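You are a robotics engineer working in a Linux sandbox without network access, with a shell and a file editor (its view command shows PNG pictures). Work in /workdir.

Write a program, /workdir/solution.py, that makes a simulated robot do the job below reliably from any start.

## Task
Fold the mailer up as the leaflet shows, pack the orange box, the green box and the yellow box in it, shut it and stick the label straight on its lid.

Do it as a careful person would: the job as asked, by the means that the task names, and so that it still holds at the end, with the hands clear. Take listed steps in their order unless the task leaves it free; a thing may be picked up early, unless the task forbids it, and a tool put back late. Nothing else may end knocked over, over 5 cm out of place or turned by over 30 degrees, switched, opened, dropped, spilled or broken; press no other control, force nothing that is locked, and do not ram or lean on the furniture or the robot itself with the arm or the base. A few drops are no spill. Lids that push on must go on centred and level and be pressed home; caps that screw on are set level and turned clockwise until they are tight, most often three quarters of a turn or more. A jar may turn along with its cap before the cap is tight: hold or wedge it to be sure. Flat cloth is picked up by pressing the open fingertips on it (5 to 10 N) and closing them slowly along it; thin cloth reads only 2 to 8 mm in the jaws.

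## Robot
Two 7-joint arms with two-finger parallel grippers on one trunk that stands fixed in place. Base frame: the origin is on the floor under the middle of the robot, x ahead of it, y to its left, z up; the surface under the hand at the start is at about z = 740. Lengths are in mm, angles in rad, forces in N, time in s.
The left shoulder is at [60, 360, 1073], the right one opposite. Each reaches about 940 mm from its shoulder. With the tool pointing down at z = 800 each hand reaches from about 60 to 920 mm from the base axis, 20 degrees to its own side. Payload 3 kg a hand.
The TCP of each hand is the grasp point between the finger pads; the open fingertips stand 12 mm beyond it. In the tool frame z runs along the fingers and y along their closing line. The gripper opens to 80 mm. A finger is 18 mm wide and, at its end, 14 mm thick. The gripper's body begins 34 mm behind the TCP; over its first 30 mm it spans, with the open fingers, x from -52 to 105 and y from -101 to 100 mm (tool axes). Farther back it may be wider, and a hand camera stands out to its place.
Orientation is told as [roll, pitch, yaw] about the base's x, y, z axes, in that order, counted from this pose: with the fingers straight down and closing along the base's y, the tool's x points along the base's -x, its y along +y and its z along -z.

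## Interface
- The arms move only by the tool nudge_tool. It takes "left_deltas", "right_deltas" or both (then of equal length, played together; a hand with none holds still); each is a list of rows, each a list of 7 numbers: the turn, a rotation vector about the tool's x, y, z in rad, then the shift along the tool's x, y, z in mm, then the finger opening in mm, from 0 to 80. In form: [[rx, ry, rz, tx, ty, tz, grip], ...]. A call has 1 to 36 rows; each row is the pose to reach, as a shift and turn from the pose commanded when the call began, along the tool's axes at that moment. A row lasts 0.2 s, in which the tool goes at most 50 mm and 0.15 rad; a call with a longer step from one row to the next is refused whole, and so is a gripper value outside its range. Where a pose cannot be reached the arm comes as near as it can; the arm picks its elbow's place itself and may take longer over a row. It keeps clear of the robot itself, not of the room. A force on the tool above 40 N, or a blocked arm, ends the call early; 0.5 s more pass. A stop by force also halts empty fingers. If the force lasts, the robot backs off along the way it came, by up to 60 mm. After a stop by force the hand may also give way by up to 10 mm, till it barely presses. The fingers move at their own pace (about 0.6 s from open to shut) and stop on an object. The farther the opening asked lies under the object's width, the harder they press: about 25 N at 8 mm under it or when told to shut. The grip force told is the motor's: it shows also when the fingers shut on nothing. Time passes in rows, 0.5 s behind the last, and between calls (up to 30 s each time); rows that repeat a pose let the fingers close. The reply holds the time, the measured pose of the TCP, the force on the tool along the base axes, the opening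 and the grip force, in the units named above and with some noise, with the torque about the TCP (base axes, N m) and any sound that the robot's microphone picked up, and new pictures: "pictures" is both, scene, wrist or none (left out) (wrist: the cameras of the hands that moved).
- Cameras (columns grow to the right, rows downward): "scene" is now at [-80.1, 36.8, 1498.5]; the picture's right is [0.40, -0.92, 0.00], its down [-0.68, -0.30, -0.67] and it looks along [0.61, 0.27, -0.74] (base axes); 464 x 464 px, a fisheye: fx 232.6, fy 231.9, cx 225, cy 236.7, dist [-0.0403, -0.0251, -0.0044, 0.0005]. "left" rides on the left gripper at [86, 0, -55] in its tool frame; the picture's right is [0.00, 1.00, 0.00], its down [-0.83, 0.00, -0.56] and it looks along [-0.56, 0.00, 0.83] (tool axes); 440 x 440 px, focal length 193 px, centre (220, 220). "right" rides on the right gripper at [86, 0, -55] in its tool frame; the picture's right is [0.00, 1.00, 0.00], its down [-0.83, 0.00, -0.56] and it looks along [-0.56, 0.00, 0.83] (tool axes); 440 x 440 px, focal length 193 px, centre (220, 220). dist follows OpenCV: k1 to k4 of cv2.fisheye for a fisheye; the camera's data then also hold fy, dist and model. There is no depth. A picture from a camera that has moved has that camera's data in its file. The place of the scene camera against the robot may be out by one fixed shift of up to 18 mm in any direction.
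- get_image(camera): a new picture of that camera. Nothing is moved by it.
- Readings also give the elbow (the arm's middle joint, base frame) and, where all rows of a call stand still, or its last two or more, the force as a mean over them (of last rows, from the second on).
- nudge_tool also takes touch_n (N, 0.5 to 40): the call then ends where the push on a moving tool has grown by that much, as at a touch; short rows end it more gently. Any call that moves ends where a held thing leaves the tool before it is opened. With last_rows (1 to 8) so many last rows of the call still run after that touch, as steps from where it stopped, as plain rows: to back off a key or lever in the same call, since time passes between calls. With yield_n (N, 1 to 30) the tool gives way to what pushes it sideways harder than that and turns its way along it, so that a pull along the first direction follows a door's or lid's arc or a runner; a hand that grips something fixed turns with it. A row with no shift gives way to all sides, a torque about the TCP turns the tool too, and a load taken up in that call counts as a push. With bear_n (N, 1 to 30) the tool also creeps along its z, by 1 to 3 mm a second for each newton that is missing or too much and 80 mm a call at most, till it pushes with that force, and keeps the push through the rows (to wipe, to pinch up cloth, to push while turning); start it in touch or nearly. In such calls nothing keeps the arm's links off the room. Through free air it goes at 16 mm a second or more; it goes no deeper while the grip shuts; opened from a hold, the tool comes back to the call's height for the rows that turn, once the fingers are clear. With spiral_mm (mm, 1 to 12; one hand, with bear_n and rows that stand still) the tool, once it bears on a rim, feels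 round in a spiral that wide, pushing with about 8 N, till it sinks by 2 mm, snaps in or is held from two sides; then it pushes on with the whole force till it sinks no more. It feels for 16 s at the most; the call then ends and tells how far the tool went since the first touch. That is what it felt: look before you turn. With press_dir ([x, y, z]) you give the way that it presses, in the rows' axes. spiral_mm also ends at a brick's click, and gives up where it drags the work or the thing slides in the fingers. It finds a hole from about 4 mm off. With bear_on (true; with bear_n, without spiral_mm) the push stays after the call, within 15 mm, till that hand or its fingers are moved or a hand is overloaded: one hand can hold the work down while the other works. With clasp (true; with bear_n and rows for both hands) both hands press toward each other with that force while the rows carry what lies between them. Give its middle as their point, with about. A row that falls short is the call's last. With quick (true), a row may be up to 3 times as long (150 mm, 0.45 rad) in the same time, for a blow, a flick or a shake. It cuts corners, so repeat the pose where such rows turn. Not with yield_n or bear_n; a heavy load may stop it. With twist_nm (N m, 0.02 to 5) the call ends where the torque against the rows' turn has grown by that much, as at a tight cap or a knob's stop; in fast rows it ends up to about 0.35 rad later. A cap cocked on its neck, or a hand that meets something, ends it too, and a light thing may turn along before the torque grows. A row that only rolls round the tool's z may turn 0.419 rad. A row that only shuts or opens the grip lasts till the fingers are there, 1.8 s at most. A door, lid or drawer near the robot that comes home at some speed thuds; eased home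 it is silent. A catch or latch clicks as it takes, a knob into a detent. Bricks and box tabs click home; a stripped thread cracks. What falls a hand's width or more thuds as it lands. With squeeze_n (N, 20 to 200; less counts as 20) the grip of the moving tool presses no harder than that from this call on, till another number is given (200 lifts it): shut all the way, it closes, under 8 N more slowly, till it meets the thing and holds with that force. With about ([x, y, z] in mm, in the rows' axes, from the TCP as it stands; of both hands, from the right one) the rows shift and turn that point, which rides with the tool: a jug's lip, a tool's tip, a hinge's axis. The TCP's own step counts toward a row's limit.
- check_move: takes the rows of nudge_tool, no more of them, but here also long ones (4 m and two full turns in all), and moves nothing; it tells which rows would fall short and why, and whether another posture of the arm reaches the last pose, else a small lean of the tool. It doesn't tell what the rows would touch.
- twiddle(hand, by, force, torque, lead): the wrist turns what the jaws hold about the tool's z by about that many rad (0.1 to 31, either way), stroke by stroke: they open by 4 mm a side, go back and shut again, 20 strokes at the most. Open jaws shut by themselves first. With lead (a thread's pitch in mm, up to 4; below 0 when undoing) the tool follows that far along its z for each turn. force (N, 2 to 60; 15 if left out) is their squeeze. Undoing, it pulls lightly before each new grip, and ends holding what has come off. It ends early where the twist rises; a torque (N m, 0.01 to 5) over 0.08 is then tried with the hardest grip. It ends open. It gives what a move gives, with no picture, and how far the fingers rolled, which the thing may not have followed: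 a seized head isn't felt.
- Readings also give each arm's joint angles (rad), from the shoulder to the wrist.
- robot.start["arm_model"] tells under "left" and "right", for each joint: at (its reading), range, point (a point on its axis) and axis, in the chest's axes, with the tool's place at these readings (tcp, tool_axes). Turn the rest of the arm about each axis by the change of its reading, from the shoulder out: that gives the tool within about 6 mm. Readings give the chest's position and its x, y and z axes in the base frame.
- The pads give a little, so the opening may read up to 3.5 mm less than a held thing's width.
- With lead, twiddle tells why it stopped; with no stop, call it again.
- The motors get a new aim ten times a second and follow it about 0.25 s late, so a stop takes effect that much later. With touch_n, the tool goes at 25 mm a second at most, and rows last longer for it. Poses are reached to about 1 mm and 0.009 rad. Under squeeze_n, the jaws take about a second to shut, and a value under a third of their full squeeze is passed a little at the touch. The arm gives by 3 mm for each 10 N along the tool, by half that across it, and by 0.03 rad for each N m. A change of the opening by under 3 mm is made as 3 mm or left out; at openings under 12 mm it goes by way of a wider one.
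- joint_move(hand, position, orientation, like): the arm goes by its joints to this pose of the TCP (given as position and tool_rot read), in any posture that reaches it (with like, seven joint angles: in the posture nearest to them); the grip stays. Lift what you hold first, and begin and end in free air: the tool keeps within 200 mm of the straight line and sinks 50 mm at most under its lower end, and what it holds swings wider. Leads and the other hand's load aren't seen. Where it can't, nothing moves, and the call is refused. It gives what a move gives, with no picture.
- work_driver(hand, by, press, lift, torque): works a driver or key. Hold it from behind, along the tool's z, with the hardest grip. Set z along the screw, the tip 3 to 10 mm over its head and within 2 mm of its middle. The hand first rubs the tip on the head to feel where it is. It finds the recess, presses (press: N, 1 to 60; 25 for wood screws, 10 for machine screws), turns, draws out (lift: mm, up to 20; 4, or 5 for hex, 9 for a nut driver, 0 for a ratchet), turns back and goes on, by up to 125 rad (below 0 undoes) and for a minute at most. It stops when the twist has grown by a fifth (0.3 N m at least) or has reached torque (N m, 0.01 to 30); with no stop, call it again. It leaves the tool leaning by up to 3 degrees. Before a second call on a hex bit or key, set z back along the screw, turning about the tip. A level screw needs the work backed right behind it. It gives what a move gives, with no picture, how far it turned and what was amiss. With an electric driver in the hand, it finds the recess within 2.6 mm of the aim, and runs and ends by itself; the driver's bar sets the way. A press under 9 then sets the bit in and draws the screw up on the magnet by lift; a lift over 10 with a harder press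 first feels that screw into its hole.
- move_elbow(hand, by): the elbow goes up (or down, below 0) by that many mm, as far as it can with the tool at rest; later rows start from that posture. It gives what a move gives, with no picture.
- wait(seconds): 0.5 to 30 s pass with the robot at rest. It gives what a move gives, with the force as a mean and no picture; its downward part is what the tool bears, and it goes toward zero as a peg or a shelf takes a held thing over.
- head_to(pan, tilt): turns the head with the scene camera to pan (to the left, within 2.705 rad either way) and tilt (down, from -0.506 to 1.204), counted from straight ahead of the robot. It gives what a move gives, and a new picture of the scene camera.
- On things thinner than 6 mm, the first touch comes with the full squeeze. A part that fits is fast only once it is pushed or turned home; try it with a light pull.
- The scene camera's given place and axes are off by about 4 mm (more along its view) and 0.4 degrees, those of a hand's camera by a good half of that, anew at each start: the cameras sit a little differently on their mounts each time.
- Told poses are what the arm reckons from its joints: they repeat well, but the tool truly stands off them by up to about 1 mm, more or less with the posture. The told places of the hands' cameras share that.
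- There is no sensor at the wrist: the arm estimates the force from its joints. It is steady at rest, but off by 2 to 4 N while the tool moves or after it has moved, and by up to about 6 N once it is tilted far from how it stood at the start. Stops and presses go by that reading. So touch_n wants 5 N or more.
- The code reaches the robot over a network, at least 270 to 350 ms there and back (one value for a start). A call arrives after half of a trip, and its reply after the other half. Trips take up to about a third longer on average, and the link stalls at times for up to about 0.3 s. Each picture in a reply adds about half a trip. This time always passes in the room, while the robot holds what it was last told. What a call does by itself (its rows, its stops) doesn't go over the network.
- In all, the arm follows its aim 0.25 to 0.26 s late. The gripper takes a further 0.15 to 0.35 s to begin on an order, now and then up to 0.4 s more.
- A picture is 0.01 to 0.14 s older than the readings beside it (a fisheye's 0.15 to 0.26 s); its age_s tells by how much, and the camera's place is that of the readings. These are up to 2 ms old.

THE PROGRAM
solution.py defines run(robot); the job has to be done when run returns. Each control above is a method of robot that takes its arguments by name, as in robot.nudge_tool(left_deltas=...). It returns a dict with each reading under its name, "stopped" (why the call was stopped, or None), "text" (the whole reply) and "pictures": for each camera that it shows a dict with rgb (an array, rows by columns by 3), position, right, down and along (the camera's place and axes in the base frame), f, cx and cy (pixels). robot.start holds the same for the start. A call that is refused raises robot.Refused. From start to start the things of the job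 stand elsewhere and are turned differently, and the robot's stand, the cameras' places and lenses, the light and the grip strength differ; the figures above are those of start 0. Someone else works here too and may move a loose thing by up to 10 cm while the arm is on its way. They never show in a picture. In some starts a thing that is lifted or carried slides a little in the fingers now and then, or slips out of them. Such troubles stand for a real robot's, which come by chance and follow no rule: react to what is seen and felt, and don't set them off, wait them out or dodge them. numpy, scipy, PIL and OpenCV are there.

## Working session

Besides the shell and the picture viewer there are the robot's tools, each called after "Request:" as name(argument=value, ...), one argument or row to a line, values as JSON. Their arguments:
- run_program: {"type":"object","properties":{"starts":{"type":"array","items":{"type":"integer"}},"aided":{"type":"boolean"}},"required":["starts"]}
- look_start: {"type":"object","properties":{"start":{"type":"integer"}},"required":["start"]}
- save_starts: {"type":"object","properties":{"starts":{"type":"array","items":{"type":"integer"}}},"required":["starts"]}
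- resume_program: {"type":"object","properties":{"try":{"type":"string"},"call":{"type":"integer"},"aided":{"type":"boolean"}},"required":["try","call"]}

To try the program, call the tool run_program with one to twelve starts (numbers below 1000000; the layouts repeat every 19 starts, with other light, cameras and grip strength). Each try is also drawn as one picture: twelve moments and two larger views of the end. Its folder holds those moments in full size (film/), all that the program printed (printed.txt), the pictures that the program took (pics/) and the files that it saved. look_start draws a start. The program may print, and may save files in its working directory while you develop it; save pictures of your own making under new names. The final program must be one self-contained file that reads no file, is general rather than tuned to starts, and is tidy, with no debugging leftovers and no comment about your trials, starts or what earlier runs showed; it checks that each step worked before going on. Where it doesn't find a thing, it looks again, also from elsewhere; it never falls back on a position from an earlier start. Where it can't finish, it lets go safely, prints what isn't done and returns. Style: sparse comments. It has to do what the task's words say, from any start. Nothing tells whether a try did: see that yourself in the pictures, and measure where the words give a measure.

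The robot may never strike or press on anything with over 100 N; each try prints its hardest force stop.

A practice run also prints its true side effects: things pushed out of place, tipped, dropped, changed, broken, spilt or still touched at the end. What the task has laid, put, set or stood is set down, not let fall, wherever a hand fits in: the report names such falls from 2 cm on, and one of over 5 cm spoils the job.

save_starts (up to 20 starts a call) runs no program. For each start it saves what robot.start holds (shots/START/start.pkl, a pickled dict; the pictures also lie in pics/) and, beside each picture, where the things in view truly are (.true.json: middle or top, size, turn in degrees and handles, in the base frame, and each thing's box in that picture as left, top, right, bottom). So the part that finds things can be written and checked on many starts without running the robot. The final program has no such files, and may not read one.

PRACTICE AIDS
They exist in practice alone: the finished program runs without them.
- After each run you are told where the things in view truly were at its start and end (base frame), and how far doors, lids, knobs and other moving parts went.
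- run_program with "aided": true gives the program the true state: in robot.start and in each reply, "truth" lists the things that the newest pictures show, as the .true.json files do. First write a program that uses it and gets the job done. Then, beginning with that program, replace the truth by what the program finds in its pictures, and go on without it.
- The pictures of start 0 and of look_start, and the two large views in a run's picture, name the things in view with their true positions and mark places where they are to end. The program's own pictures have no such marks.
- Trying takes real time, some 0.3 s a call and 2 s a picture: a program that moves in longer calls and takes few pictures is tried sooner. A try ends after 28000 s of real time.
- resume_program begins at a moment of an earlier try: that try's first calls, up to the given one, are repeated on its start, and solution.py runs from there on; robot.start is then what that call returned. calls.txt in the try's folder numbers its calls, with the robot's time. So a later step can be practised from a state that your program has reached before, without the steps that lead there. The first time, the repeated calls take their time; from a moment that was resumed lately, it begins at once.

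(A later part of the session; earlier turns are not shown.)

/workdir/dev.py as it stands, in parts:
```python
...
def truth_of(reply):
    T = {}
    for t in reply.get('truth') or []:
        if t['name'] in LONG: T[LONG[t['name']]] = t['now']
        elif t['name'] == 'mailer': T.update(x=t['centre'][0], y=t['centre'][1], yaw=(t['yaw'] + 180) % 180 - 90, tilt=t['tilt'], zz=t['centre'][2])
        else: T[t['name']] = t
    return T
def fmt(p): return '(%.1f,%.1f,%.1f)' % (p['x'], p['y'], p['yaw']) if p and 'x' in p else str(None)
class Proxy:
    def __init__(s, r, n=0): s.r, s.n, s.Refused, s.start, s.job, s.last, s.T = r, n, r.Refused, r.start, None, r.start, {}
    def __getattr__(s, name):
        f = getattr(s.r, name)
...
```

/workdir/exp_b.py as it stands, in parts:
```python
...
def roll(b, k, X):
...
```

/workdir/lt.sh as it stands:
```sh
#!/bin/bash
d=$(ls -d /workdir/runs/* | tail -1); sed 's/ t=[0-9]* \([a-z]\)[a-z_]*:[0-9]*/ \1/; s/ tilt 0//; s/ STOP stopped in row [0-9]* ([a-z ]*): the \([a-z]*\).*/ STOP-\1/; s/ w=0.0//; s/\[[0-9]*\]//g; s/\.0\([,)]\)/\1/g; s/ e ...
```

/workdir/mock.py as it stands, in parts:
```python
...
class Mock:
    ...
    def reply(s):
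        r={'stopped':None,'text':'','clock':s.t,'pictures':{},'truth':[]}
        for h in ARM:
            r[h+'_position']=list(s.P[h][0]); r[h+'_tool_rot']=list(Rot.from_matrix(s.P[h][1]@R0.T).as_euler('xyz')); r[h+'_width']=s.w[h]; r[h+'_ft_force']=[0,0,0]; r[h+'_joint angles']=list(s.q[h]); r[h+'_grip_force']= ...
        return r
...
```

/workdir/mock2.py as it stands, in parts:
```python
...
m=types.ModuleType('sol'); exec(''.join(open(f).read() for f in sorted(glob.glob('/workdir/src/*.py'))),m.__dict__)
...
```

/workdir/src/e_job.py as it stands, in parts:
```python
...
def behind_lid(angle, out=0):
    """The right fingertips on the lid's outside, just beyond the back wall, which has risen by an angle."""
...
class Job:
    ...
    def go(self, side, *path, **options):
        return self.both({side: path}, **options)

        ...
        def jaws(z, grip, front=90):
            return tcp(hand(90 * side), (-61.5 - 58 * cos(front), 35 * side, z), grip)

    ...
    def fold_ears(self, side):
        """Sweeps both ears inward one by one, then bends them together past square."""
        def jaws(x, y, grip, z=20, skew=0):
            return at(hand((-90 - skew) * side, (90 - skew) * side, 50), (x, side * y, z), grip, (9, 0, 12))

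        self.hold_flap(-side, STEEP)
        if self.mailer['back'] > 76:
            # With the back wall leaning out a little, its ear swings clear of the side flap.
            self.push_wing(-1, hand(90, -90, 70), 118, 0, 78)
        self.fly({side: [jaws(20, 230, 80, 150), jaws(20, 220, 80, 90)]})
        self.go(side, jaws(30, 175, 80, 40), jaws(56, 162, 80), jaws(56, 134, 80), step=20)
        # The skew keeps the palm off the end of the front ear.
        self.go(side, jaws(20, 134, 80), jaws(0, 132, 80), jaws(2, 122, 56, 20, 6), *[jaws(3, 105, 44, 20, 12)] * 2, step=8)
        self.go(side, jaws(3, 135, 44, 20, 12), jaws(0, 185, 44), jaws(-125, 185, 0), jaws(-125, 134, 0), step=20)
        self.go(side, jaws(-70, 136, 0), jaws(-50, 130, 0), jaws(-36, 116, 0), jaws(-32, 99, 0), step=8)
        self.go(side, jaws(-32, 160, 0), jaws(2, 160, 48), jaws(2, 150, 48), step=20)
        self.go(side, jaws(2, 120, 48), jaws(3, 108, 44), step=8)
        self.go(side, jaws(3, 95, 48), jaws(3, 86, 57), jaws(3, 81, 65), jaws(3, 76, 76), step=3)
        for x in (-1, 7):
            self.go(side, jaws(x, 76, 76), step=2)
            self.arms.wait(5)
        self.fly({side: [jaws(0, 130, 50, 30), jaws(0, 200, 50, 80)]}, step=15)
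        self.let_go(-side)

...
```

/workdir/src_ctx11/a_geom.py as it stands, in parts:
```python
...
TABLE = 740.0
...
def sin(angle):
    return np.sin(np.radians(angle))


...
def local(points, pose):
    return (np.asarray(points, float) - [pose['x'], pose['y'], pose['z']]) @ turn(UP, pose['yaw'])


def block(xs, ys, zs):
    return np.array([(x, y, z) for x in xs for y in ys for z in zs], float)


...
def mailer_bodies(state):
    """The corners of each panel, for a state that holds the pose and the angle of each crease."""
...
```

Request:
resume_program(
  try="095_start5",
  call=42,
  aided=true,
)

```text
start 5: the program ran to its end; ended at 164 s after 3 calls; force stops 0; side effects: sk box is still touched; sk box right dust is still touched; sk box flap is still touched; picture: runs/098_start5/film.png
truly, at the start (base frame, mm): mailer middle [454.0, 56.0, 741.0], turned -129.0 degrees; orange box middle [655.0, -367.0, 756.0], turned 61.0 degrees; mailer inside top [458.0, 53.0, 743.0], turned -129.0 degrees; green box middle [584.0, -322.0, 756.0], turned 54.0 degrees; yellow box middle [512.0, -278.0, 756.0], turned 60.0 degrees; label middle [552.0, 417.0, 815.0], turned -109.0 degrees; mailer right lid wing middle [533.0, -156.0, 741.0], turned to 0.0 degrees (shut 90.0, open 0.0); mailer right back ear middle [452.0, -100.0, 741.0], turned to 0.0 degrees (shut 90.0, open 0.0); mailer left wall top middle [565.0, 192.0, 741.0], turned to 0.0 degrees (shut 90.0, open 0.0); mailer left outer wall middle [540.0, 161.0, 741.0], turned to 0.0 degrees (shut 90.0, open 0.0); mailer left back ear middle [607.0, 90.0, 741.0], turned to 0.0 degrees (shut 90.0, open 0.0); mailer left inner wall middle [589.0, 222.0, 741.0], turned to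 0.0 degrees (shut 90.0, open 0.0); service kit board middle [583.0, -322.0, 744.0], turned 58.0 degrees; mailer right inner wall middle [319.0, -110.0, 741.0], turned to 0.0 degrees (shut 90.0, open 0.0); mailer right wall top middle [344.0, -80.0, 741.0], turned to 0.0 degrees (shut 90.0, open 0.0); mailer left front ear middle [457.0, 212.0, 741.0], turned to -0.0 degrees (shut 90.0, open 0.0)
truly, at the end (base frame, mm): mailer middle [471.0, 72.0, 741.0], turned -90.0 degrees; orange box middle [655.0, -367.0, 756.0], turned 61.0 degrees; green box middle [584.0, -322.0, 756.0], turned 54.0 degrees; yellow box middle [512.0, -278.0, 756.0], turned 60.0 degrees; label middle [552.0, 417.0, 815.0], turned -109.0 degrees; mailer right lid wing middle [484.0, -30.0, 867.0], turned to 57.3 degrees (shut 90.0, open 0.0); mailer front wall middle [410.0, 72.0, 778.0], turned to 89.6 degrees (shut 90.0, open 0.0); mailer right back ear middle [527.0, -50.0, 776.0], turned to 0.1 degrees (shut 90.0, open 0.0); mailer back wall middle [526.0, 72.0, 777.0], turned to 101.6 degrees (shut 90.0, open 0.0); mailer left front ear middle [398.0, 192.0, 777.0], turned to -23.4 degrees (shut 90.0, open 0.0); mailer lid middle [506.0, 72.0, 872.0], turned to -0.1 degrees (shut 90.0, open 0.0); mailer left outer wall middle [471.0, 207.0, 742.0], turned to 0.1 degrees (shut 90.0, open 0.0); mailer right outer wall middle [472.0, -63.0, 741.0], turned to 0.0 degrees (shut 90.0, open 0.0); mailer left back ear middle [524.0, 195.0, 776.0], turned to 1.2 degrees (shut 90.0, open 0.0); mailer right front ear middle [400.0, -49.0, 777.0], turned to -23.4 degrees (shut 90.0, open 0.0); mailer right wall top middle [473.0, -103.0, 742.0], turned to 0.0 degrees (shut 90.0, open 0.0)
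truly, parts that move: mailer right lid wing turns from 90 (shut) to 0 (open) degrees: 0 at the start, 0 to 57.3 on the way, 57.3 at the end; mailer right back ear turns from 90 (shut) to 0 (open) degrees: 0 at the start, 0 to 0.1 on the way, 0.1 at the end; mailer left wall top turns from 90 (shut) to 0 (open) degrees: 0 at the start, -0.6 to 0 on the way, -0.6 at the end; mailer left outer wall turns from 90 (shut) to 0 (open) degrees: 0 at the start, 0 to 0.1 on the way, 0.1 at the end; mailer left back ear turns from 90 (shut) to 0 (open) degrees: 0 at the start, 0 to 1.2 on the way, 1.2 at the end; mailer left inner wall turns from 90 (shut) to 0 (open) degrees: 0 at the start, 0 to 0.6 on the way, 0.6 at the end; mailer right inner wall turns from 90 (shut) to 0 (open) degrees: 0 at the start, 0 to 0 on the way, -0 at the end; mailer right wall top turns from 90 (shut) to 0 (open) degrees: 0 at the start, 0 to 0 on the way, 0 at the end
(471.0,72.0,0.0) tilt 0 F=89.6 B=101.6 lFE=-23.4 rFE=-23.4 rW=57.2
```

Request:
resume_program(
  try="095_start5",
  call=49,
  aided=true,
)

```text
start 5: the program ran to its end; ended at 180 s after 3 calls; force stops 0; side effects: sk box left inner is still touched; picture: runs/099_start5/film.png
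truly, at the start (base frame, mm): mailer middle [454.0, 56.0, 741.0], turned -129.0 degrees; orange box middle [655.0, -367.0, 756.0], turned 61.0 degrees; mailer inside top [458.0, 53.0, 743.0], turned -129.0 degrees; green box middle [584.0, -322.0, 756.0], turned 54.0 degrees; yellow box middle [512.0, -278.0, 756.0], turned 60.0 degrees; label middle [552.0, 417.0, 815.0], turned -109.0 degrees; mailer right lid wing middle [533.0, -156.0, 741.0], turned to 0.0 degrees (shut 90.0, open 0.0); mailer right back ear middle [452.0, -100.0, 741.0], turned to 0.0 degrees (shut 90.0, open 0.0); mailer left wall top middle [565.0, 192.0, 741.0], turned to 0.0 degrees (shut 90.0, open 0.0); mailer left outer wall middle [540.0, 161.0, 741.0], turned to 0.0 degrees (shut 90.0, open 0.0); mailer left back ear middle [607.0, 90.0, 741.0], turned to 0.0 degrees (shut 90.0, open 0.0); mailer left inner wall middle [589.0, 222.0, 741.0], turned to 0.0 degrees (shut 90.0, open 0.0); service kit board middle [583.0, -322.0, 744.0], turned 58.0 degrees; mailer right inner wall middle [319.0, -110.0, 741.0], turned to 0.0 degrees (shut 90.0, open 0.0); mailer right wall top middle [344.0, -80.0, 741.0], turned to 0.0 degrees (shut 90.0, open 0.0); mailer left front ear middle [457.0, 212.0, 741.0], turned to -0.0 degrees (shut 90.0, open 0.0)
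truly, at the end (base frame, mm): mailer middle [471.0, 72.0, 742.0], turned -90.0 degrees; orange box middle [655.0, -367.0, 756.0], turned 61.0 degrees; mailer inside top [475.0, 72.0, 743.0], turned -90.0 degrees; green box middle [584.0, -322.0, 756.0], turned 54.0 degrees; yellow box middle [512.0, -278.0, 756.0], turned 60.0 degrees; label middle [552.0, 417.0, 815.0], turned -109.0 degrees; mailer left wall top middle [470.0, 247.0, 741.0], turned to -0.8 degrees (shut 90.0, open 0.0); mailer left inner wall middle [470.0, 286.0, 741.0], turned to 0.9 degrees (shut 90.0, open 0.0); mailer left outer wall middle [471.0, 207.0, 741.0], turned to -0.0 degrees (shut 90.0, open 0.0); mailer left front ear middle [398.0, 192.0, 777.0], turned to -23.4 degrees (shut 90.0, open 0.0); mailer left back ear middle [558.0, 195.0, 765.0], turned to 1.2 degrees (shut 90.0, open 0.0); mailer right lid wing middle [625.0, -38.0, 839.0], turned to 28.6 degrees (shut 90.0, open 0.0); mailer right back ear middle [560.0, -50.0, 765.0], turned to 0.1 degrees (shut 90.0, open 0.0); mailer right inner wall middle [473.0, -142.0, 742.0], turned to -0.0 degrees (shut 90.0, open 0.0); label feeder middle [577.0, 408.0, 777.0], turned -109.0 degrees; mailer right wall top middle [473.0, -103.0, 742.0], turned to 0.0 degrees (shut 90.0, open 0.0)
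truly, parts that move: mailer right lid wing turns from 90 (shut) to 0 (open) degrees: 0 at the start, 0 to 56.9 on the way, 28.6 at the end; mailer right back ear turns from 90 (shut) to 0 (open) degrees: 0 at the start, 0 to 0.1 on the way, 0.1 at the end; mailer left wall top turns from 90 (shut) to 0 (open) degrees: 0 at the start, -0.8 to 0 on the way, -0.8 at the end; mailer left outer wall turns from 90 (shut) to 0 (open) degrees: 0 at the start, 0 to 0.1 on the way, -0 at the end; mailer left back ear turns from 90 (shut) to 0 (open) degrees: 0 at the start, 0 to 1.2 on the way, 1.2 at the end; mailer left inner wall turns from 90 (shut) to 0 (open) degrees: 0 at the start, 0 to 0.9 on the way, 0.9 at the end; mailer right inner wall turns from 90 (shut) to 0 (open) degrees: 0 at the start, 0 to 0 on the way, -0 at the end; mailer right wall top turns from 90 (shut) to 0 (open) degrees: 0 at the start, 0 to 0 on the way, 0 at the end
(471.0,72.0,0.0) tilt 0 F=89.6 lFE=-23.4 rW=28.6
```

```bash
cd /workdir && ls runs/097_start5/pics runs/097_start5/film; python3 - <<'E'
import cv2,numpy as np,glob
ims=[]
for f in ['096_start5/pics/066_scene.png','096_start5/pics/067_scene.png','096_start5/pics/068_scene.png','096_start5/pics/069_scene.png','096_start5/pics/071_scene.png']+[x[5:] for x in sorted(glob.glob('runs/097_start5/pics/*scene.png'))[-1:]]:
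    im=cv2.imread('runs/'+f); ims.append(cv2.resize(im[130:300,130:300],(440,440),interpolation=cv2.INTER_CUBIC))
cv2.imwrite('v/a.png',np.vstack([np.hstack(ims[:3]),np.hstack(ims[3:])]))
E
```

```text
runs/097_start5/film:
00_132s.png
01_147s.png
02_147s.png
03_157s.png
04_165s.png
05_165s.png
06_175s.png
07_175s.png
08_186s.png
09_188s.png
10_188s.png
11_189s.png

runs/097_start5/pics:
076_scene.json
076_scene.png
077_left.json
077_left.png
078_right.json
078_right.png
```

View /workdir/v/a.png

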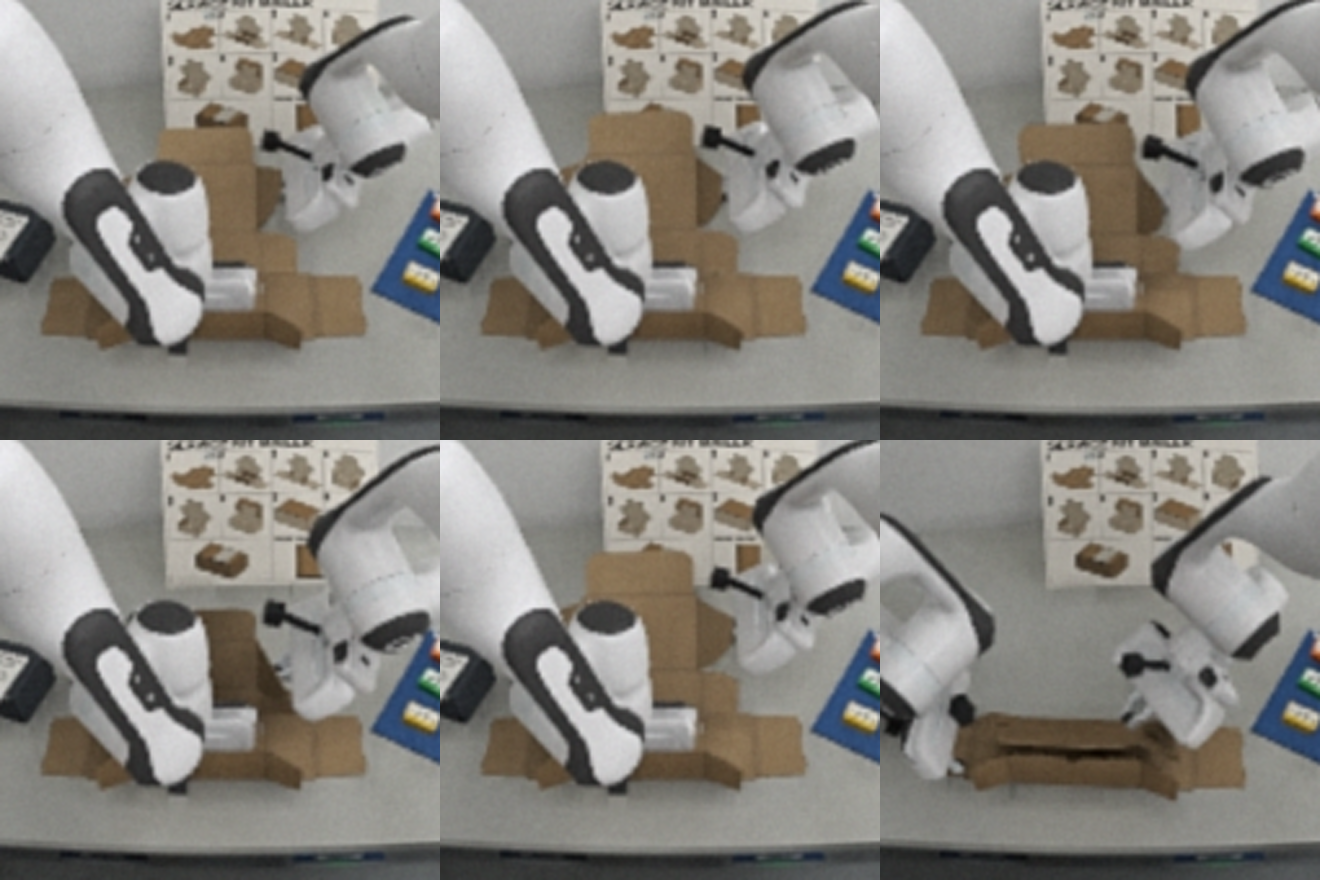

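View /workdir/runs/097_start5/film.png

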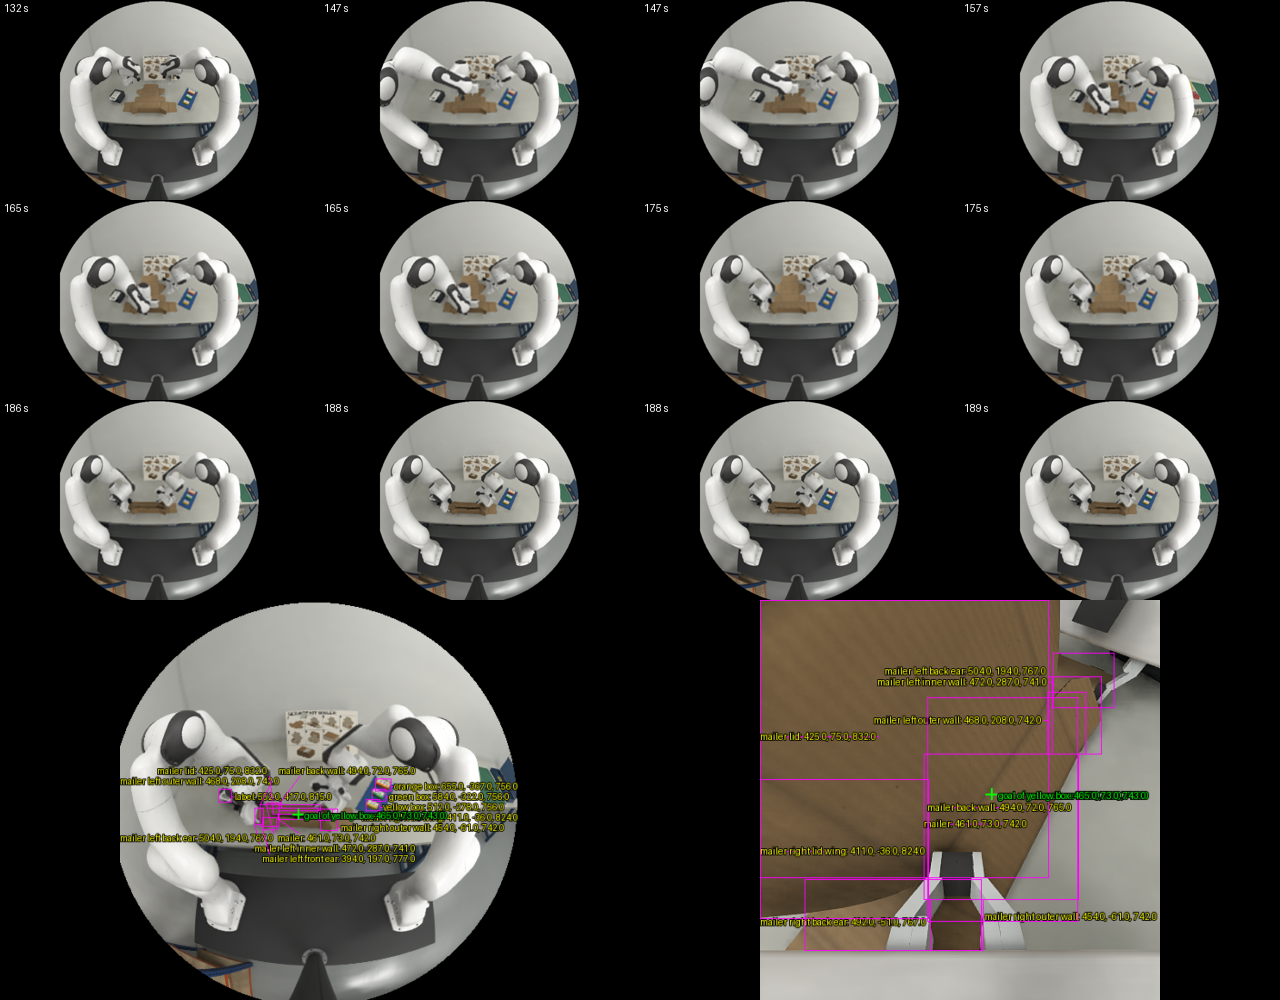

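```bash
cd /workdir && cat > t_bl.py <<'E'
import numpy as np
from lk import m
def dense_pts(b,gap=3):
    face=b[len(b)//2:]; c=face.mean(0); P=[]
    for a,bb in zip(face,np.roll(face,1,0)):
        for r in np.linspace(a,bb,int(np.linalg.norm(a-bb)/gap)+1):
            P+=[r, r*0.85+c*0.15, r*0.6+c*0.4]
    return np.array(P)
def sd(P,lo,hi):
    d=np.maximum(np.array(lo)-P,P-np.array(hi)); return np.where((d>0).any(1),np.linalg.norm(np.maximum(d,0),axis=1),d.max(1)).min()
def clear(wp,st,names):
    B=dict(zip(m.PANELS,m.mailer_bodies(st))); out=[]
    for n in names:
        P=(dense_pts(B[n])-wp[0])@wp[1]
        out.append(sd(P,(-28,-102,-100),(28,102,-34)))
    return out
base=dict(dict.fromkeys(list(m.PANELS)[1:],0.0),x=0,y=0,z=0,yaw=0); base['front']=90; base['front ear',-1]=-24
if __name__=='__main__':
  for a in (18,30,45,60,75,90,105,115,125,135,148):
    wp=m.behind_lid(a); row=[]
    for w in (15,22,30,40):
        st=dict(base); st['back']=a-3; st['lid']=5; st['wing',-1]=w
        row.append(clear(wp,st,[('wing',-1)])[0])
    low=(m.block((-28,28),(-102,102),(-34,-100))@wp[1].T+wp[0])[:,2].min()
    print(a,'wing',np.round(row),'ear,lid,fe',np.round(clear(wp,st,[('back ear',-1),'lid',('front ear',-1)])),'low',round(low))
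E
python3 t_bl.py; grep -n "block\|def " mock2.py | head -40
```

```text
18 wing [-28. -28. -22. -13.] ear,lid,fe [  8.  12. 150.] low 26
30 wing [-27. -22. -16.  -9.] ear,lid,fe [  9.  10. 140.] low 39
45 wing [-19. -16. -11.  -5.] ear,lid,fe [  8.  17. 128.] low 52
60 wing [-15. -12.  -8.  -3.] ear,lid,fe [  7.  21. 115.] low 62
75 wing [-16. -13.  -9.  -3.] ear,lid,fe [10. 24. 98.] low 74
90 wing [-18. -15. -11.  -4.] ear,lid,fe [13. 26. 78.] low 82
105 wing [-18. -14.  -9.  -1.] ear,lid,fe [17. 28. 58.] low 85
115 wing [-15. -10.  -4.   5.] ear,lid,fe [18. 29. 52.] low 83
125 wing [-7. -1.  7. 17.] ear,lid,fe [19. 31. 47.] low 78
135 wing [ 1.  8. 17. 27.] ear,lid,fe [19. 36. 37.] low 71
148 wing [12. 19. 27. 37.] ear,lid,fe [19. 38. 25.] low 59
9:def make(start,cls=mk.Mock,every=2):
11:    def sync():
14:    def nt(**k):
25:    def pp():
29:    def survey():
32:        if cls is mk.Mock: r.extra=[kin.Cvx('board',m.place(m.BOARD,j.board)),kin.Cvx('feeder',m.place(m.block((-34,86),(-59,59),(-75,0)),j.label))]+[kin.Cvx(n,m.box_body(n,Y[n])) for n in m.BOXES]
33:    def look(expected=()):
37:    def pk(n): r.box=n; r.extra=[e for e in r.extra if e.name!=n]; return pick(n)
```

Request:
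resume_program(
  try="095_start5",
  call=103,
  aided=true,
)

```text
start 5: the program ran to its end; ended at 383 s after 3 calls; force stops 0; side effects: sk box right inner is still touched; picture: runs/100_start5/film.png
truly, at the start (base frame, mm): mailer middle [454.0, 56.0, 741.0], turned -129.0 degrees; orange box middle [655.0, -367.0, 756.0], turned 61.0 degrees; mailer inside top [458.0, 53.0, 743.0], turned -129.0 degrees; green box middle [584.0, -322.0, 756.0], turned 54.0 degrees; yellow box middle [512.0, -278.0, 756.0], turned 60.0 degrees; label middle [552.0, 417.0, 815.0], turned -109.0 degrees; mailer right lid wing middle [533.0, -156.0, 741.0], turned to 0.0 degrees (shut 90.0, open 0.0); mailer right back ear middle [452.0, -100.0, 741.0], turned to 0.0 degrees (shut 90.0, open 0.0); mailer left wall top middle [565.0, 192.0, 741.0], turned to 0.0 degrees (shut 90.0, open 0.0); mailer left outer wall middle [540.0, 161.0, 741.0], turned to 0.0 degrees (shut 90.0, open 0.0); mailer left back ear middle [607.0, 90.0, 741.0], turned to 0.0 degrees (shut 90.0, open 0.0); mailer left inner wall middle [589.0, 222.0, 741.0], turned to 0.0 degrees (shut 90.0, open 0.0); service kit board middle [583.0, -322.0, 744.0], turned 58.0 degrees; mailer right inner wall middle [319.0, -110.0, 741.0], turned to 0.0 degrees (shut 90.0, open 0.0); mailer right wall top middle [344.0, -80.0, 741.0], turned to 0.0 degrees (shut 90.0, open 0.0); mailer left front ear middle [457.0, 212.0, 741.0], turned to -0.0 degrees (shut 90.0, open 0.0)
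truly, at the end (base frame, mm): mailer middle [424.0, 40.0, 742.0], turned -90.0 degrees; orange box middle [655.0, -367.0, 756.0], turned 61.0 degrees; mailer inside top [428.0, 40.0, 743.0], turned -90.0 degrees; green box middle [584.0, -322.0, 756.0], turned 54.0 degrees; label middle [552.0, 417.0, 815.0], turned -109.0 degrees; mailer right wall top middle [423.0, -135.0, 741.0], turned to -0.9 degrees (shut 90.0, open 0.0); mailer right inner wall middle [423.0, -174.0, 741.0], turned to 1.0 degrees (shut 90.0, open 0.0); mailer right outer wall middle [423.0, -95.0, 741.0], turned to -0.0 degrees (shut 90.0, open 0.0); mailer left inner wall middle [424.0, 254.0, 742.0], turned to 0.7 degrees (shut 90.0, open 0.0); mailer left wall top middle [424.0, 215.0, 742.0], turned to -0.3 degrees (shut 90.0, open 0.0); mailer right front ear middle [378.0, -56.0, 783.0], turned to 87.9 degrees (shut 90.0, open 0.0); mailer left outer wall middle [424.0, 175.0, 742.0], turned to 0.0 degrees (shut 90.0, open 0.0); mailer right back ear middle [506.0, -56.0, 781.0], turned to 88.7 degrees (shut 90.0, open 0.0); mailer left front ear middle [379.0, 134.0, 783.0], turned to 91.4 degrees (shut 90.0, open 0.0); mailer left back ear middle [508.0, 150.0, 777.0], turned to 57.4 degrees (shut 90.0, open 0.0); mailer front wall middle [352.0, 40.0, 776.0], turned to 73.5 degrees (shut 90.0, open 0.0)
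truly, parts that move: mailer right lid wing turns from 90 (shut) to 0 (open) degrees: 0 at the start, 0 to 28.7 on the way, 28.4 at the end; mailer right back ear turns from 90 (shut) to 0 (open) degrees: 0 at the start, -8.5 to 149.5 on the way, 88.7 at the end; mailer left wall top turns from 90 (shut) to 0 (open) degrees: 0 at the start, -1 to 0 on the way, -0.3 at the end; mailer left outer wall turns from 90 (shut) to 0 (open) degrees: 0 at the start, -0.5 to 0.1 on the way, 0 at the end; mailer left back ear turns from 90 (shut) to 0 (open) degrees: 0 at the start, -8.5 to 99.5 on the way, 57.4 at the end; mailer left inner wall turns from 90 (shut) to 0 (open) degrees: 0 at the start, 0 to 1.1 on the way, 0.7 at the end; mailer right inner wall turns from 90 (shut) to 0 (open) degrees: 0 at the start, 0 to 1 on the way, 1 at the end; mailer right wall top turns from 90 (shut) to 0 (open) degrees: 0 at the start, -0.9 to 0 on the way, -0.9 at the end
(424.0,40.0,0.0) tilt 0 F=73.5 lFE=91.4 lBE=57.4 rFE=87.9 rBE=88.7
```

```bash
cd /workdir && grep -n -i "hand\b\|rail\|finger\|palm" kin.py | head -20
```

```text
(no output)
```

```bash
cd /workdir && python3 - <<'E'
p='dev.py'; s=open(p).read()
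s=s.replace("""        else: T[t['name']] = t
    return T""","""        else: T[t['name']] = t
    for t in reply.get('truth') or []:
        if 'back' not in T and 'x' in T and t['name'].endswith('back ear') and t['now'] > 40:
            c = local(t['centre'], dict(x=T['x'], y=T['y'], z=TABLE, yaw=T['yaw'])); r = 28 * sin(t['now'])
            T['back'] = np.degrees(np.arctan2(c[2] - 1.5, c[0] - 61.5) - np.arctan2(r, 36))
    return T""")
open(p,'w').write(s)
E
python3 build.py from=095_start5:6 stop=7 tries=1 dense=fold_ears split=6 keys=B,lid,lBE,lW
```

```text
resume 095_start5 call 80 fold in the left ears
```

Request:
resume_program(
  try="095_start5",
  call=80,
  aided=true,
)

```text
start 5: the program ran to its end; ended at 422 s after 41 calls; force stops 0; side effects: none; picture: runs/101_start5/film.png
truly, at the start (base frame, mm): mailer middle [454.0, 56.0, 741.0], turned -129.0 degrees; orange box middle [655.0, -367.0, 756.0], turned 61.0 degrees; mailer inside top [458.0, 53.0, 743.0], turned -129.0 degrees; green box middle [584.0, -322.0, 756.0], turned 54.0 degrees; yellow box middle [512.0, -278.0, 756.0], turned 60.0 degrees; label middle [552.0, 417.0, 815.0], turned -109.0 degrees; mailer right lid wing middle [533.0, -156.0, 741.0], turned to 0.0 degrees (shut 90.0, open 0.0); mailer right back ear middle [452.0, -100.0, 741.0], turned to 0.0 degrees (shut 90.0, open 0.0); mailer left wall top middle [565.0, 192.0, 741.0], turned to 0.0 degrees (shut 90.0, open 0.0); mailer left outer wall middle [540.0, 161.0, 741.0], turned to 0.0 degrees (shut 90.0, open 0.0); mailer left back ear middle [607.0, 90.0, 741.0], turned to 0.0 degrees (shut 90.0, open 0.0); mailer left inner wall middle [589.0, 222.0, 741.0], turned to 0.0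 degrees (shut 90.0, open 0.0); service kit board middle [583.0, -322.0, 744.0], turned 58.0 degrees; mailer right inner wall middle [319.0, -110.0, 741.0], turned to 0.0 degrees (shut 90.0, open 0.0); mailer right wall top middle [344.0, -80.0, 741.0], turned to 0.0 degrees (shut 90.0, open 0.0); mailer left front ear middle [457.0, 212.0, 741.0], turned to -0.0 degrees (shut 90.0, open 0.0)
truly, at the end (base frame, mm): mailer middle [423.0, 38.0, 764.0], turned -91.0 degrees; orange box middle [655.0, -367.0, 756.0], turned 61.0 degrees; mailer inside top [427.0, 38.0, 764.0], turned -91.0 degrees; green box middle [584.0, -322.0, 756.0], turned 54.0 degrees; yellow box middle [512.0, -278.0, 756.0], turned 60.0 degrees; label middle [552.0, 417.0, 815.0], turned -109.0 degrees; mailer right front ear middle [395.0, -57.0, 819.0], turned to 87.9 degrees (shut 90.0, open 0.0); mailer left front ear middle [398.0, 133.0, 819.0], turned to 91.3 degrees (shut 90.0, open 0.0); mailer left inner wall middle [426.0, 252.0, 765.0], turned to 0.7 degrees (shut 90.0, open 0.0); mailer right inner wall middle [419.0, -176.0, 764.0], turned to 0.8 degrees (shut 90.0, open 0.0); mailer left wall top middle [426.0, 213.0, 764.0], turned to -0.1 degrees (shut 90.0, open 0.0); mailer right wall top middle [420.0, -136.0, 764.0], turned to -0.9 degrees (shut 90.0, open 0.0); mailer right outer wall middle [421.0, -97.0, 764.0], turned to 0.1 degrees (shut 90.0, open 0.0); mailer left outer wall middle [425.0, 173.0, 764.0], turned to 0.0 degrees (shut 90.0, open 0.0); mailer right back ear middle [509.0, -59.0, 775.0], turned to 88.7 degrees (shut 90.0, open 0.0); mailer left back ear middle [513.0, 147.0, 770.0], turned to 57.0 degrees (shut 90.0, open 0.0)
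truly, parts that move: mailer right lid wing turns from 90 (shut) to 0 (open) degrees: 0 at the start, 0 to 28.7 on the way, 28.4 at the end; mailer right back ear turns from 90 (shut) to 0 (open) degrees: 0 at the start, -8.5 to 149.5 on the way, 88.7 at the end; mailer left wall top turns from 90 (shut) to 0 (open) degrees: 0 at the start, -1 to 0 on the way, -0.1 at the end; mailer left outer wall turns from 90 (shut) to 0 (open) degrees: 0 at the start, -1.4 to 0.1 on the way, 0 at the end; mailer left back ear turns from 90 (shut) to 0 (open) degrees: 0 at the start, -8.5 to 98 on the way, 57 at the end; mailer left inner wall turns from 90 (shut) to 0 (open) degrees: 0 at the start, 0 to 1.1 on the way, 0.7 at the end; mailer right inner wall turns from 90 (shut) to 0 (open) degrees: 0 at the start, 0 to 1 on the way, 0.8 at the end; mailer right wall top turns from 90 (shut) to 0 (open) degrees: 0 at the start, -0.9 to 0 on the way, -0.9 at the end
Stopped in 6 fold in the left ears: it does not look as it should
```

```bash
cd /workdir && ./lt.sh 200 | sed 's/ rF=[^ ]*//g'
```

```text
== 6 fold in the left ears call 80
 ROOM left ears now -25 best (416.6,40,0) 8
81 d l w=35.8 r e=-2.2,-0.1,0.2 w=80.1 |82 d l w=2.8 g=28 |83 d l w=2.8 g=28 |84 d l w=13.7 |85 d l w=29.7 |86 d l w=29.7 |87 o l w=80.1 r w=80.1 |
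 SEEN (416,41,-0.3) true (416,40,0) ov=0.96 F=91/? B=59/60 lid=-11/? lFE=-23/-23 rFE=91/88 rBE=91/89 rW=29/28 cpu 0.6
 ROOM left ears now 8 best (416.6,40,0) 8
88 p r w=80.1 | T (416,40,0) B=60.1 lid=-11.9
89 p r w=80.1 | T (416,40,0) B=60.1 lid=-11.9
90 p r e=0.5,0.3,4.0 w=80.1 | T (417,40,0) B=60.1
91 p r e=0.7,0.6,6.7 w=80.1 | T (417,40,0) B=60.1
92 p r e=0.7,0.6,8.5 w=80.1 | T (417,40,0) B=60.1
93 f l w=80.1 | T (417,40,0) B=60.1
94 f l w=80.1 | T (417,40,0) B=60.1
95 f l w=80.1 | T (417,40,0) B=60.1
96 f l w=80.1 | T (417,40,0) B=61.7
97 f l w=80.1 | T (417,40,0) B=61.7
98 f l w=80.1 | T (417,40,0) B=61.7
99 f l w=80.1 | T (417,40,0) B=60.1
100 f l w=80.1 lF=4,-1,-1 | T (417,40,0) B=82.9 lBE=20.0
101 f l w=44.2 | T (416,40,0) B=82.5 lBE=72.9
102 f l w=44.2 | T (416,40,0) B=81.5 lBE=83.0
103 f l | T (416,40,0) B=79.6 lBE=41.3
104 f l | T (416,39,0) B=79.6
105 f l | T (416,39,0) B=79.6 lBE=41.3
106 f l | T (416,39,0) B=79.6 lBE=41.3
107 f l | T (417,39,-1) B=78.8 lBE=41.3
108 f l | T (417,39,-1) B=73.0 lBE=50.1
109 f l w=48.4 | T (417,39,-1) B=75.3 lBE=41.3
110 f l w=48.4 | T (417,39,-1) B=75.3 lBE=41.3
111 f l w=44.2 | T (419,39,-1) B=60.5 lBE=60.2
112 f l w=56.8 | T (419,39,-1) tilt 1 B=50.3 lBE=76.1
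113 f l w=75.3 | T (419,39,-1) B=32.7 lBE=96.6
114 f l w=75.3 | T (419,39,-1) B=35.5 lBE=97.5
115 f |116 f l w=75.3 | T (418,39,-1) B=22.1 lBE=98.0
117 f |118 f l w=50.4 | T (418,39,-1) B=27.5 lBE=57.0
119 f l w=50.4 | T (418,39,-1) B=26.8 lBE=57.0
120 l r w=80.1 | T (423,38,-1) tilt 21 B=13.9 lBE=57.0
121 o l w=80.1 r w=80.1 |
 SEEN (419.4,40,-1.2) true (423,38,-1) tilt 21 ov=0.93 F=91/? B=8/14 lid=-11/? lFE=85/91 lBE=78/57 rFE=91/88 rBE=90/89 rW=28/? cpu 1.7
 WITHDRAW it does not look as it should run:1526 <lambda>:1370 attempt:1357
FAILED fold in the left ears it does not look as it should |
```

```bash
cd /workdir && python3 build.py from=095_start13:6 stop=7 tries=1 dense=fold_ears split=6 keys=B,lid,lBE,lFE,F
```

```text
resume 095_start13 call 67 fold in the left ears
```

Request:
resume_program(
  try="095_start13",
  call=67,
  aided=true,
)

```text
start 13: the program ran to its end; ended at 366 s after 41 calls; force stops 0; side effects: none; picture: runs/102_start13/film.png
truly, at the start (base frame, mm): mailer middle [548.0, 58.0, 741.0], turned -111.0 degrees; orange box middle [532.0, -319.0, 756.0], turned -99.0 degrees; mailer inside top [551.0, 57.0, 743.0], turned -111.0 degrees; green box middle [614.0, -337.0, 756.0], turned -106.0 degrees; yellow box middle [696.0, -354.0, 756.0], turned -100.0 degrees; label middle [664.0, 386.0, 815.0], turned -103.0 degrees; service kit board middle [615.0, -337.0, 744.0], turned -102.0 degrees; mailer left wall top middle [611.0, 221.0, 741.0], turned to 0.0 degrees (shut 90.0, open 0.0); mailer left inner wall middle [625.0, 258.0, 741.0], turned to 0.0 degrees (shut 90.0, open 0.0); mailer left outer wall middle [597.0, 184.0, 741.0], turned to 0.0 degrees (shut 90.0, open 0.0); label feeder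 middle [689.0, 380.0, 777.0], turned -103.0 degrees; mailer left front ear middle [502.0, 208.0, 741.0], turned to -0.0 degrees (shut 90.0, open 0.0); mailer right inner wall middle [470.0, -141.0, 741.0], turned to 0.0 degrees (shut 90.0, open 0.0); mailer left back ear middle [682.0, 138.0, 741.0], turned to 0.0 degrees (shut 90.0, open 0.0); mailer right back ear middle [593.0, -91.0, 741.0], turned to 0.0 degrees (shut 90.0, open 0.0); mailer right lid wing middle [688.0, -119.0, 741.0], turned to 0.0 degrees (shut 90.0, open 0.0)
truly, at the end (base frame, mm): mailer middle [490.0, 23.0, 741.0], turned -91.0 degrees; orange box middle [532.0, -319.0, 756.0], turned -99.0 degrees; mailer inside top [494.0, 23.0, 743.0], turned -91.0 degrees; green box middle [614.0, -337.0, 756.0], turned -106.0 degrees; yellow box middle [696.0, -354.0, 756.0], turned -100.0 degrees; label middle [664.0, 386.0, 815.0], turned -103.0 degrees; mailer right lid wing middle [602.0, -90.0, 865.0], turned to 28.4 degrees (shut 90.0, open 0.0); mailer left lid wing middle [616.0, 136.0, 859.0], turned to -0.0 degrees (shut 90.0, open 0.0); mailer right back ear middle [542.0, -74.0, 786.0], turned to 86.8 degrees (shut 90.0, open 0.0); mailer left back ear middle [545.0, 120.0, 786.0], turned to 84.4 degrees (shut 90.0, open 0.0); mailer right front ear middle [445.0, -72.0, 783.0], turned to 87.9 degrees (shut 90.0, open 0.0); mailer left front ear middle [448.0, 120.0, 783.0], turned to 87.8 degrees (shut 90.0, open 0.0); mailer tuck flap middle [660.0, 21.0, 940.0], turned to -0.8 degrees (shut 90.0, open 0.0); mailer left inner wall middle [493.0, 237.0, 742.0], turned to 0.6 degrees (shut 90.0, open 0.0); mailer right inner wall middle [487.0, -191.0, 742.0], turned to 0.7 degrees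 (shut 90.0, open 0.0); mailer left wall top middle [493.0, 198.0, 742.0], turned to -0.4 degrees (shut 90.0, open 0.0)
truly, parts that move: mailer left wall top turns from 90 (shut) to 0 (open) degrees: 0 at the start, -0.9 to 0 on the way, -0.4 at the end; mailer left inner wall turns from 90 (shut) to 0 (open) degrees: 0 at the start, 0 to 1.2 on the way, 0.6 at the end; mailer left outer wall turns from 90 (shut) to 0 (open) degrees: 0 at the start, -1 to 0.3 on the way, 0 at the end; mailer left front ear turns from 90 (shut) to 0 (open) degrees: -0 at the start, -45.6 to 148.7 on the way, 87.8 at the end; mailer right inner wall turns from 90 (shut) to 0 (open) degrees: 0 at the start, 0 to 1 on the way, 0.7 at the end; mailer left back ear turns from 90 (shut) to 0 (open) degrees: 0 at the start, -18.4 to 142.5 on the way, 84.4 at the end; mailer right back ear turns from 90 (shut) to 0 (open) degrees: 0 at the start, -18.4 to 146.5 on the way, 86.8 at the end; mailer right lid wing turns from 90 (shut) to 0 (open) degrees: 0 at the start, 0 to 61.4 on the way, 28.4 at the end
stopped before stand the walls upright
```

```bash
cd /workdir && ./lt.sh 200 | sed 's/ rF=[^ ]*//g' | tail -28
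```

```text
80 f l w=79.9 | T (489,24,-1) F=90.2 B=64.5 lFE=-22.9 lBE=-7.1
81 f l w=79.9 | T (489,24,-1) F=90.2 B=64.5 lFE=-22.9 lBE=-7.1
82 f l w=79.9 | T (489,24,-1) F=90.2 B=64.5 lFE=-22.9 lBE=-7.1
83 f l w=79.9 | T (489,24,-1) F=90.2 B=64.5 lFE=-22.9 lBE=-7.1
84 f l w=79.9 | T (489,24,-1) F=90.2 B=64.5 lFE=-22.9 lBE=-7.1
85 f l w=79.9 | T (489,24,-1) F=90.2 B=64.5 lFE=-22.9 lBE=-7.1
86 f l w=79.9 | T (489,24,-1) F=90.2 B=64.5 lFE=-22.9 lBE=-7.1
87 f l w=79.9 | T (489,24,0) F=90.2 B=82.4 lFE=-22.9 lBE=16.8
88 f l w=44.6 | T (489,24,0) F=90.2 B=86.3 lFE=-22.9 lBE=71.5
89 f l w=44.6 | T (489,24,0) F=90.2 B=86.2 lFE=-22.9 lBE=79.8
90 f l | T (489,24,0) F=90.2 B=85.0 lFE=-22.9 lBE=40.0
91 f l | T (489,24,0) F=90.2 B=85.0 lFE=-22.9 lBE=40.0
92 f l | T (489,24,0) F=90.2 B=85.0 lFE=-22.9 lBE=40.0
93 f l | T (489,24,0) F=90.2 B=85.0 lBE=40.0
94 f l | T (490,24,-1) F=90.5 B=84.6 lFE=50.3 lBE=40.0
95 f l | T (490,24,-1) F=88.7 B=78.5 lFE=82.5 lBE=49.6
96 f l w=47.9 | T (490,24,-1) F=88.4 B=78.5 lFE=40.7 lBE=39.9
97 f l w=47.9 | T (490,24,-1) F=88.4 B=78.5 lFE=40.7 lBE=39.9
98 f l w=43.9 | T (492,23,-1) F=88.2 B=78.4 lFE=69.8 lBE=71.7
99 f l w=56.8 | T (491,23,-1) F=88.5 B=78.4 lFE=91.1 lBE=90.1
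100 f l w=75.6 lF=-0,6,-0 | T (491,23,-1) F=77.6 B=71.6 lFE=144.8 lBE=137.5
101 f l w=75.2 | T (491,23,-1) F=72.4 B=71.6 lFE=148.4 lBE=135.1
102 f |103 f l w=75.2 | T (491,23,-1) F=75.2 B=62.0 lFE=135.9 lBE=142.5
104 f |105 f l w=49.8 | T (491,23,-1) F=75.3 B=61.5 lFE=87.8 lBE=84.4
106 f l w=49.8 | T (491,23,-1) F=75.3 B=62.1 lFE=87.8 lBE=84.4
107 l r w=79.9 | T (490,23,-1) B=62.7 lFE=87.8 lBE=84.4
108 o l w=79.9 r w=79.9 |
 SEEN (489.3,24.3,-1.1) true (490,23,-1) ov=0.97 F=77/? B=62/62 lFE=90/88 lBE=87/84 rFE=91/88 rBE=88/87 rW=28/28 cpu 1.1
```

```bash
cd /workdir && python3 - <<'E'
p='src/e_job.py'; s=open(p).read()
old="""        self.go(side, jaws(-32, 160, 0), jaws(2, 160, 48), jaws(2, 150, 48), step=20)
        self.go(side, jaws(2, 120, 48), jaws(3, 108, 44), step=8)
"""
new="""        # Met on their ends instead of their faces, the ears would jam like struts.
        self.go(side, jaws(-32, 160, 0), *[jaws(2, 160, 72)] * 2, jaws(2, 150, 72), step=20)
        self.go(side, jaws(2, 122, 72), jaws(2, 117, 60), jaws(3, 112, 50), jaws(3, 108, 44), step=8)
"""
assert old in s; s=s.replace(old,new); open(p,'w').write(s)
E
sed -n 1,60p mock2.py; grep -ln "Cvx" *.py; grep -n -A14 "def hand_bodies\|def gripper\|def tool_bodies" *.py | head -60
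```

```text
"""dry run of src/ with perfect perception: python3 mock2.py START [sweep]"""
import sys, glob, json, pickle, warnings, types
warnings.simplefilter('ignore')
import numpy as np
import kin, mock as mk, sweep as sw
m=types.ModuleType('sol'); exec(''.join(open(f).read() for f in sorted(glob.glob('/workdir/src/*.py'))),m.__dict__)
KEY={'front':'F','back':'B','lid':'lid','tuck':'tuck',**{(k,s):n+v for s,n in ((1,'l'),(-1,'r')) for k,v in {'front ear':'FE','back ear':'BE','wing':'W','outer':'O','top':'T','inner':'I'}.items()}}
LAY=pickle.load(open('/workdir/v/layouts.pkl','rb'))
def make(start,cls=mk.Mock,every=2):
    r=cls(start,every); Y=LAY[start]; m.Camera=lambda *a:None; j=m.Job(r); r.job=j
    def sync():
        r.O=np.array([j.mailer['x'],j.mailer['y'],740.]); r.M=kin.rot('z',j.mailer['yaw']); r.ang={KEY[k]:v for k,v in j.mailer.items() if k in KEY}
    nudge=r.nudge_tool
    def nt(**k):
        sync(); st=[f.name for f in __import__('traceback').extract_stack()]
        r.only=not any(n in st for n in ('overview','aside','make_room','pick','peel_label')) and r.count>=r.first and not getattr(r,'all',0)
        r.count+=1; rep=nudge(**k); rep['text']='click'
        if 'pick' in st and rep['right_width']==0: rep['right_width']=m.BOXES[r.box][1]-2
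        if 'latch_wall' in st:
            for h in ('left','right'):
                if h+'_deltas' in k and rep[h+'_width']==0: rep[h+'_width']=10
        return rep
    r.nudge_tool=nt; r.count=0; r.first=3
    parts=r.parts
    def pp():
        A,P=parts()
        return A,(([] if r.only else P[:17])+P[17:])
    if cls is mk.Mock: r.parts=pp
    def survey():
        j.mailer.update(Y['mailer']); j.table,j.board,j.label=dict(Y['table']),dict(Y['board']),dict(Y['label']); j.boxes=dict.fromkeys(m.BOXES)
        j.overview(); j.overview(180,0,30,180,230); j.overview(-125,0,60,200,240)
        if cls is mk.Mock: r.extra=[kin.Cvx('board',m.place(m.BOARD,j.board)),kin.Cvx('feeder',m.place(m.block((-34,86),(-59,59),(-75,0)),j.label))]+[kin.Cvx(n,m.box_body(n,Y[n])) for n in m.BOXES]
    def look(expected=()):
        j.mailer.update(expected); j.overview(); r.count=0
    j.survey=survey; j.look=look; j.seen=lambda rep:[types.SimpleNamespace(camera=types.SimpleNamespace(name=''),clear=0,cover=lambda b:np.zeros((9,9)))]
    pick=j.pick
    def pk(n): r.box=n; r.extra=[e for e in r.extra if e.name!=n]; return pick(n)
    j.pick=pk
    m.find_mailer=lambda v,s,*a:dict(s); m.find_box=lambda v,n,*a:dict(Y[n]); m.packed=lambda *a:True; m.swing=lambda *a:0; m.find_label=lambda v,g:dict(g)
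    return r,j
if __name__=='__main__':
    if sys.argv[1]=='sweep':
        r,j=make(0,sw.M2); m.Job.make_room=lambda s,r:None
        for n,f in j.steps():
            r.tag=n
            if n=='peel the label': j.mailer0=dict(j.mailer); j.label=dict(j.label,yaw=0.); 
            f()
        pickle.dump((sw.HM,j.mailer,j.label),open('v/hm.pkl','wb'))
    else:
        for s in sys.argv[1:]:
            print('== start',s); r,j=make(int(s)); last=None; r.check=not __import__('os').environ.get('IK')
            for n,f in j.steps():
                r.tag=n; f()
                if n==__import__('os').environ.get('TO'): break
                p=(round(j.mailer['x']),round(j.mailer['y']))
                if p!=last: print('   ',n,p); last=p
            print('time',round(r.t),'calls',r.n)
kin.py
mock2.py
```

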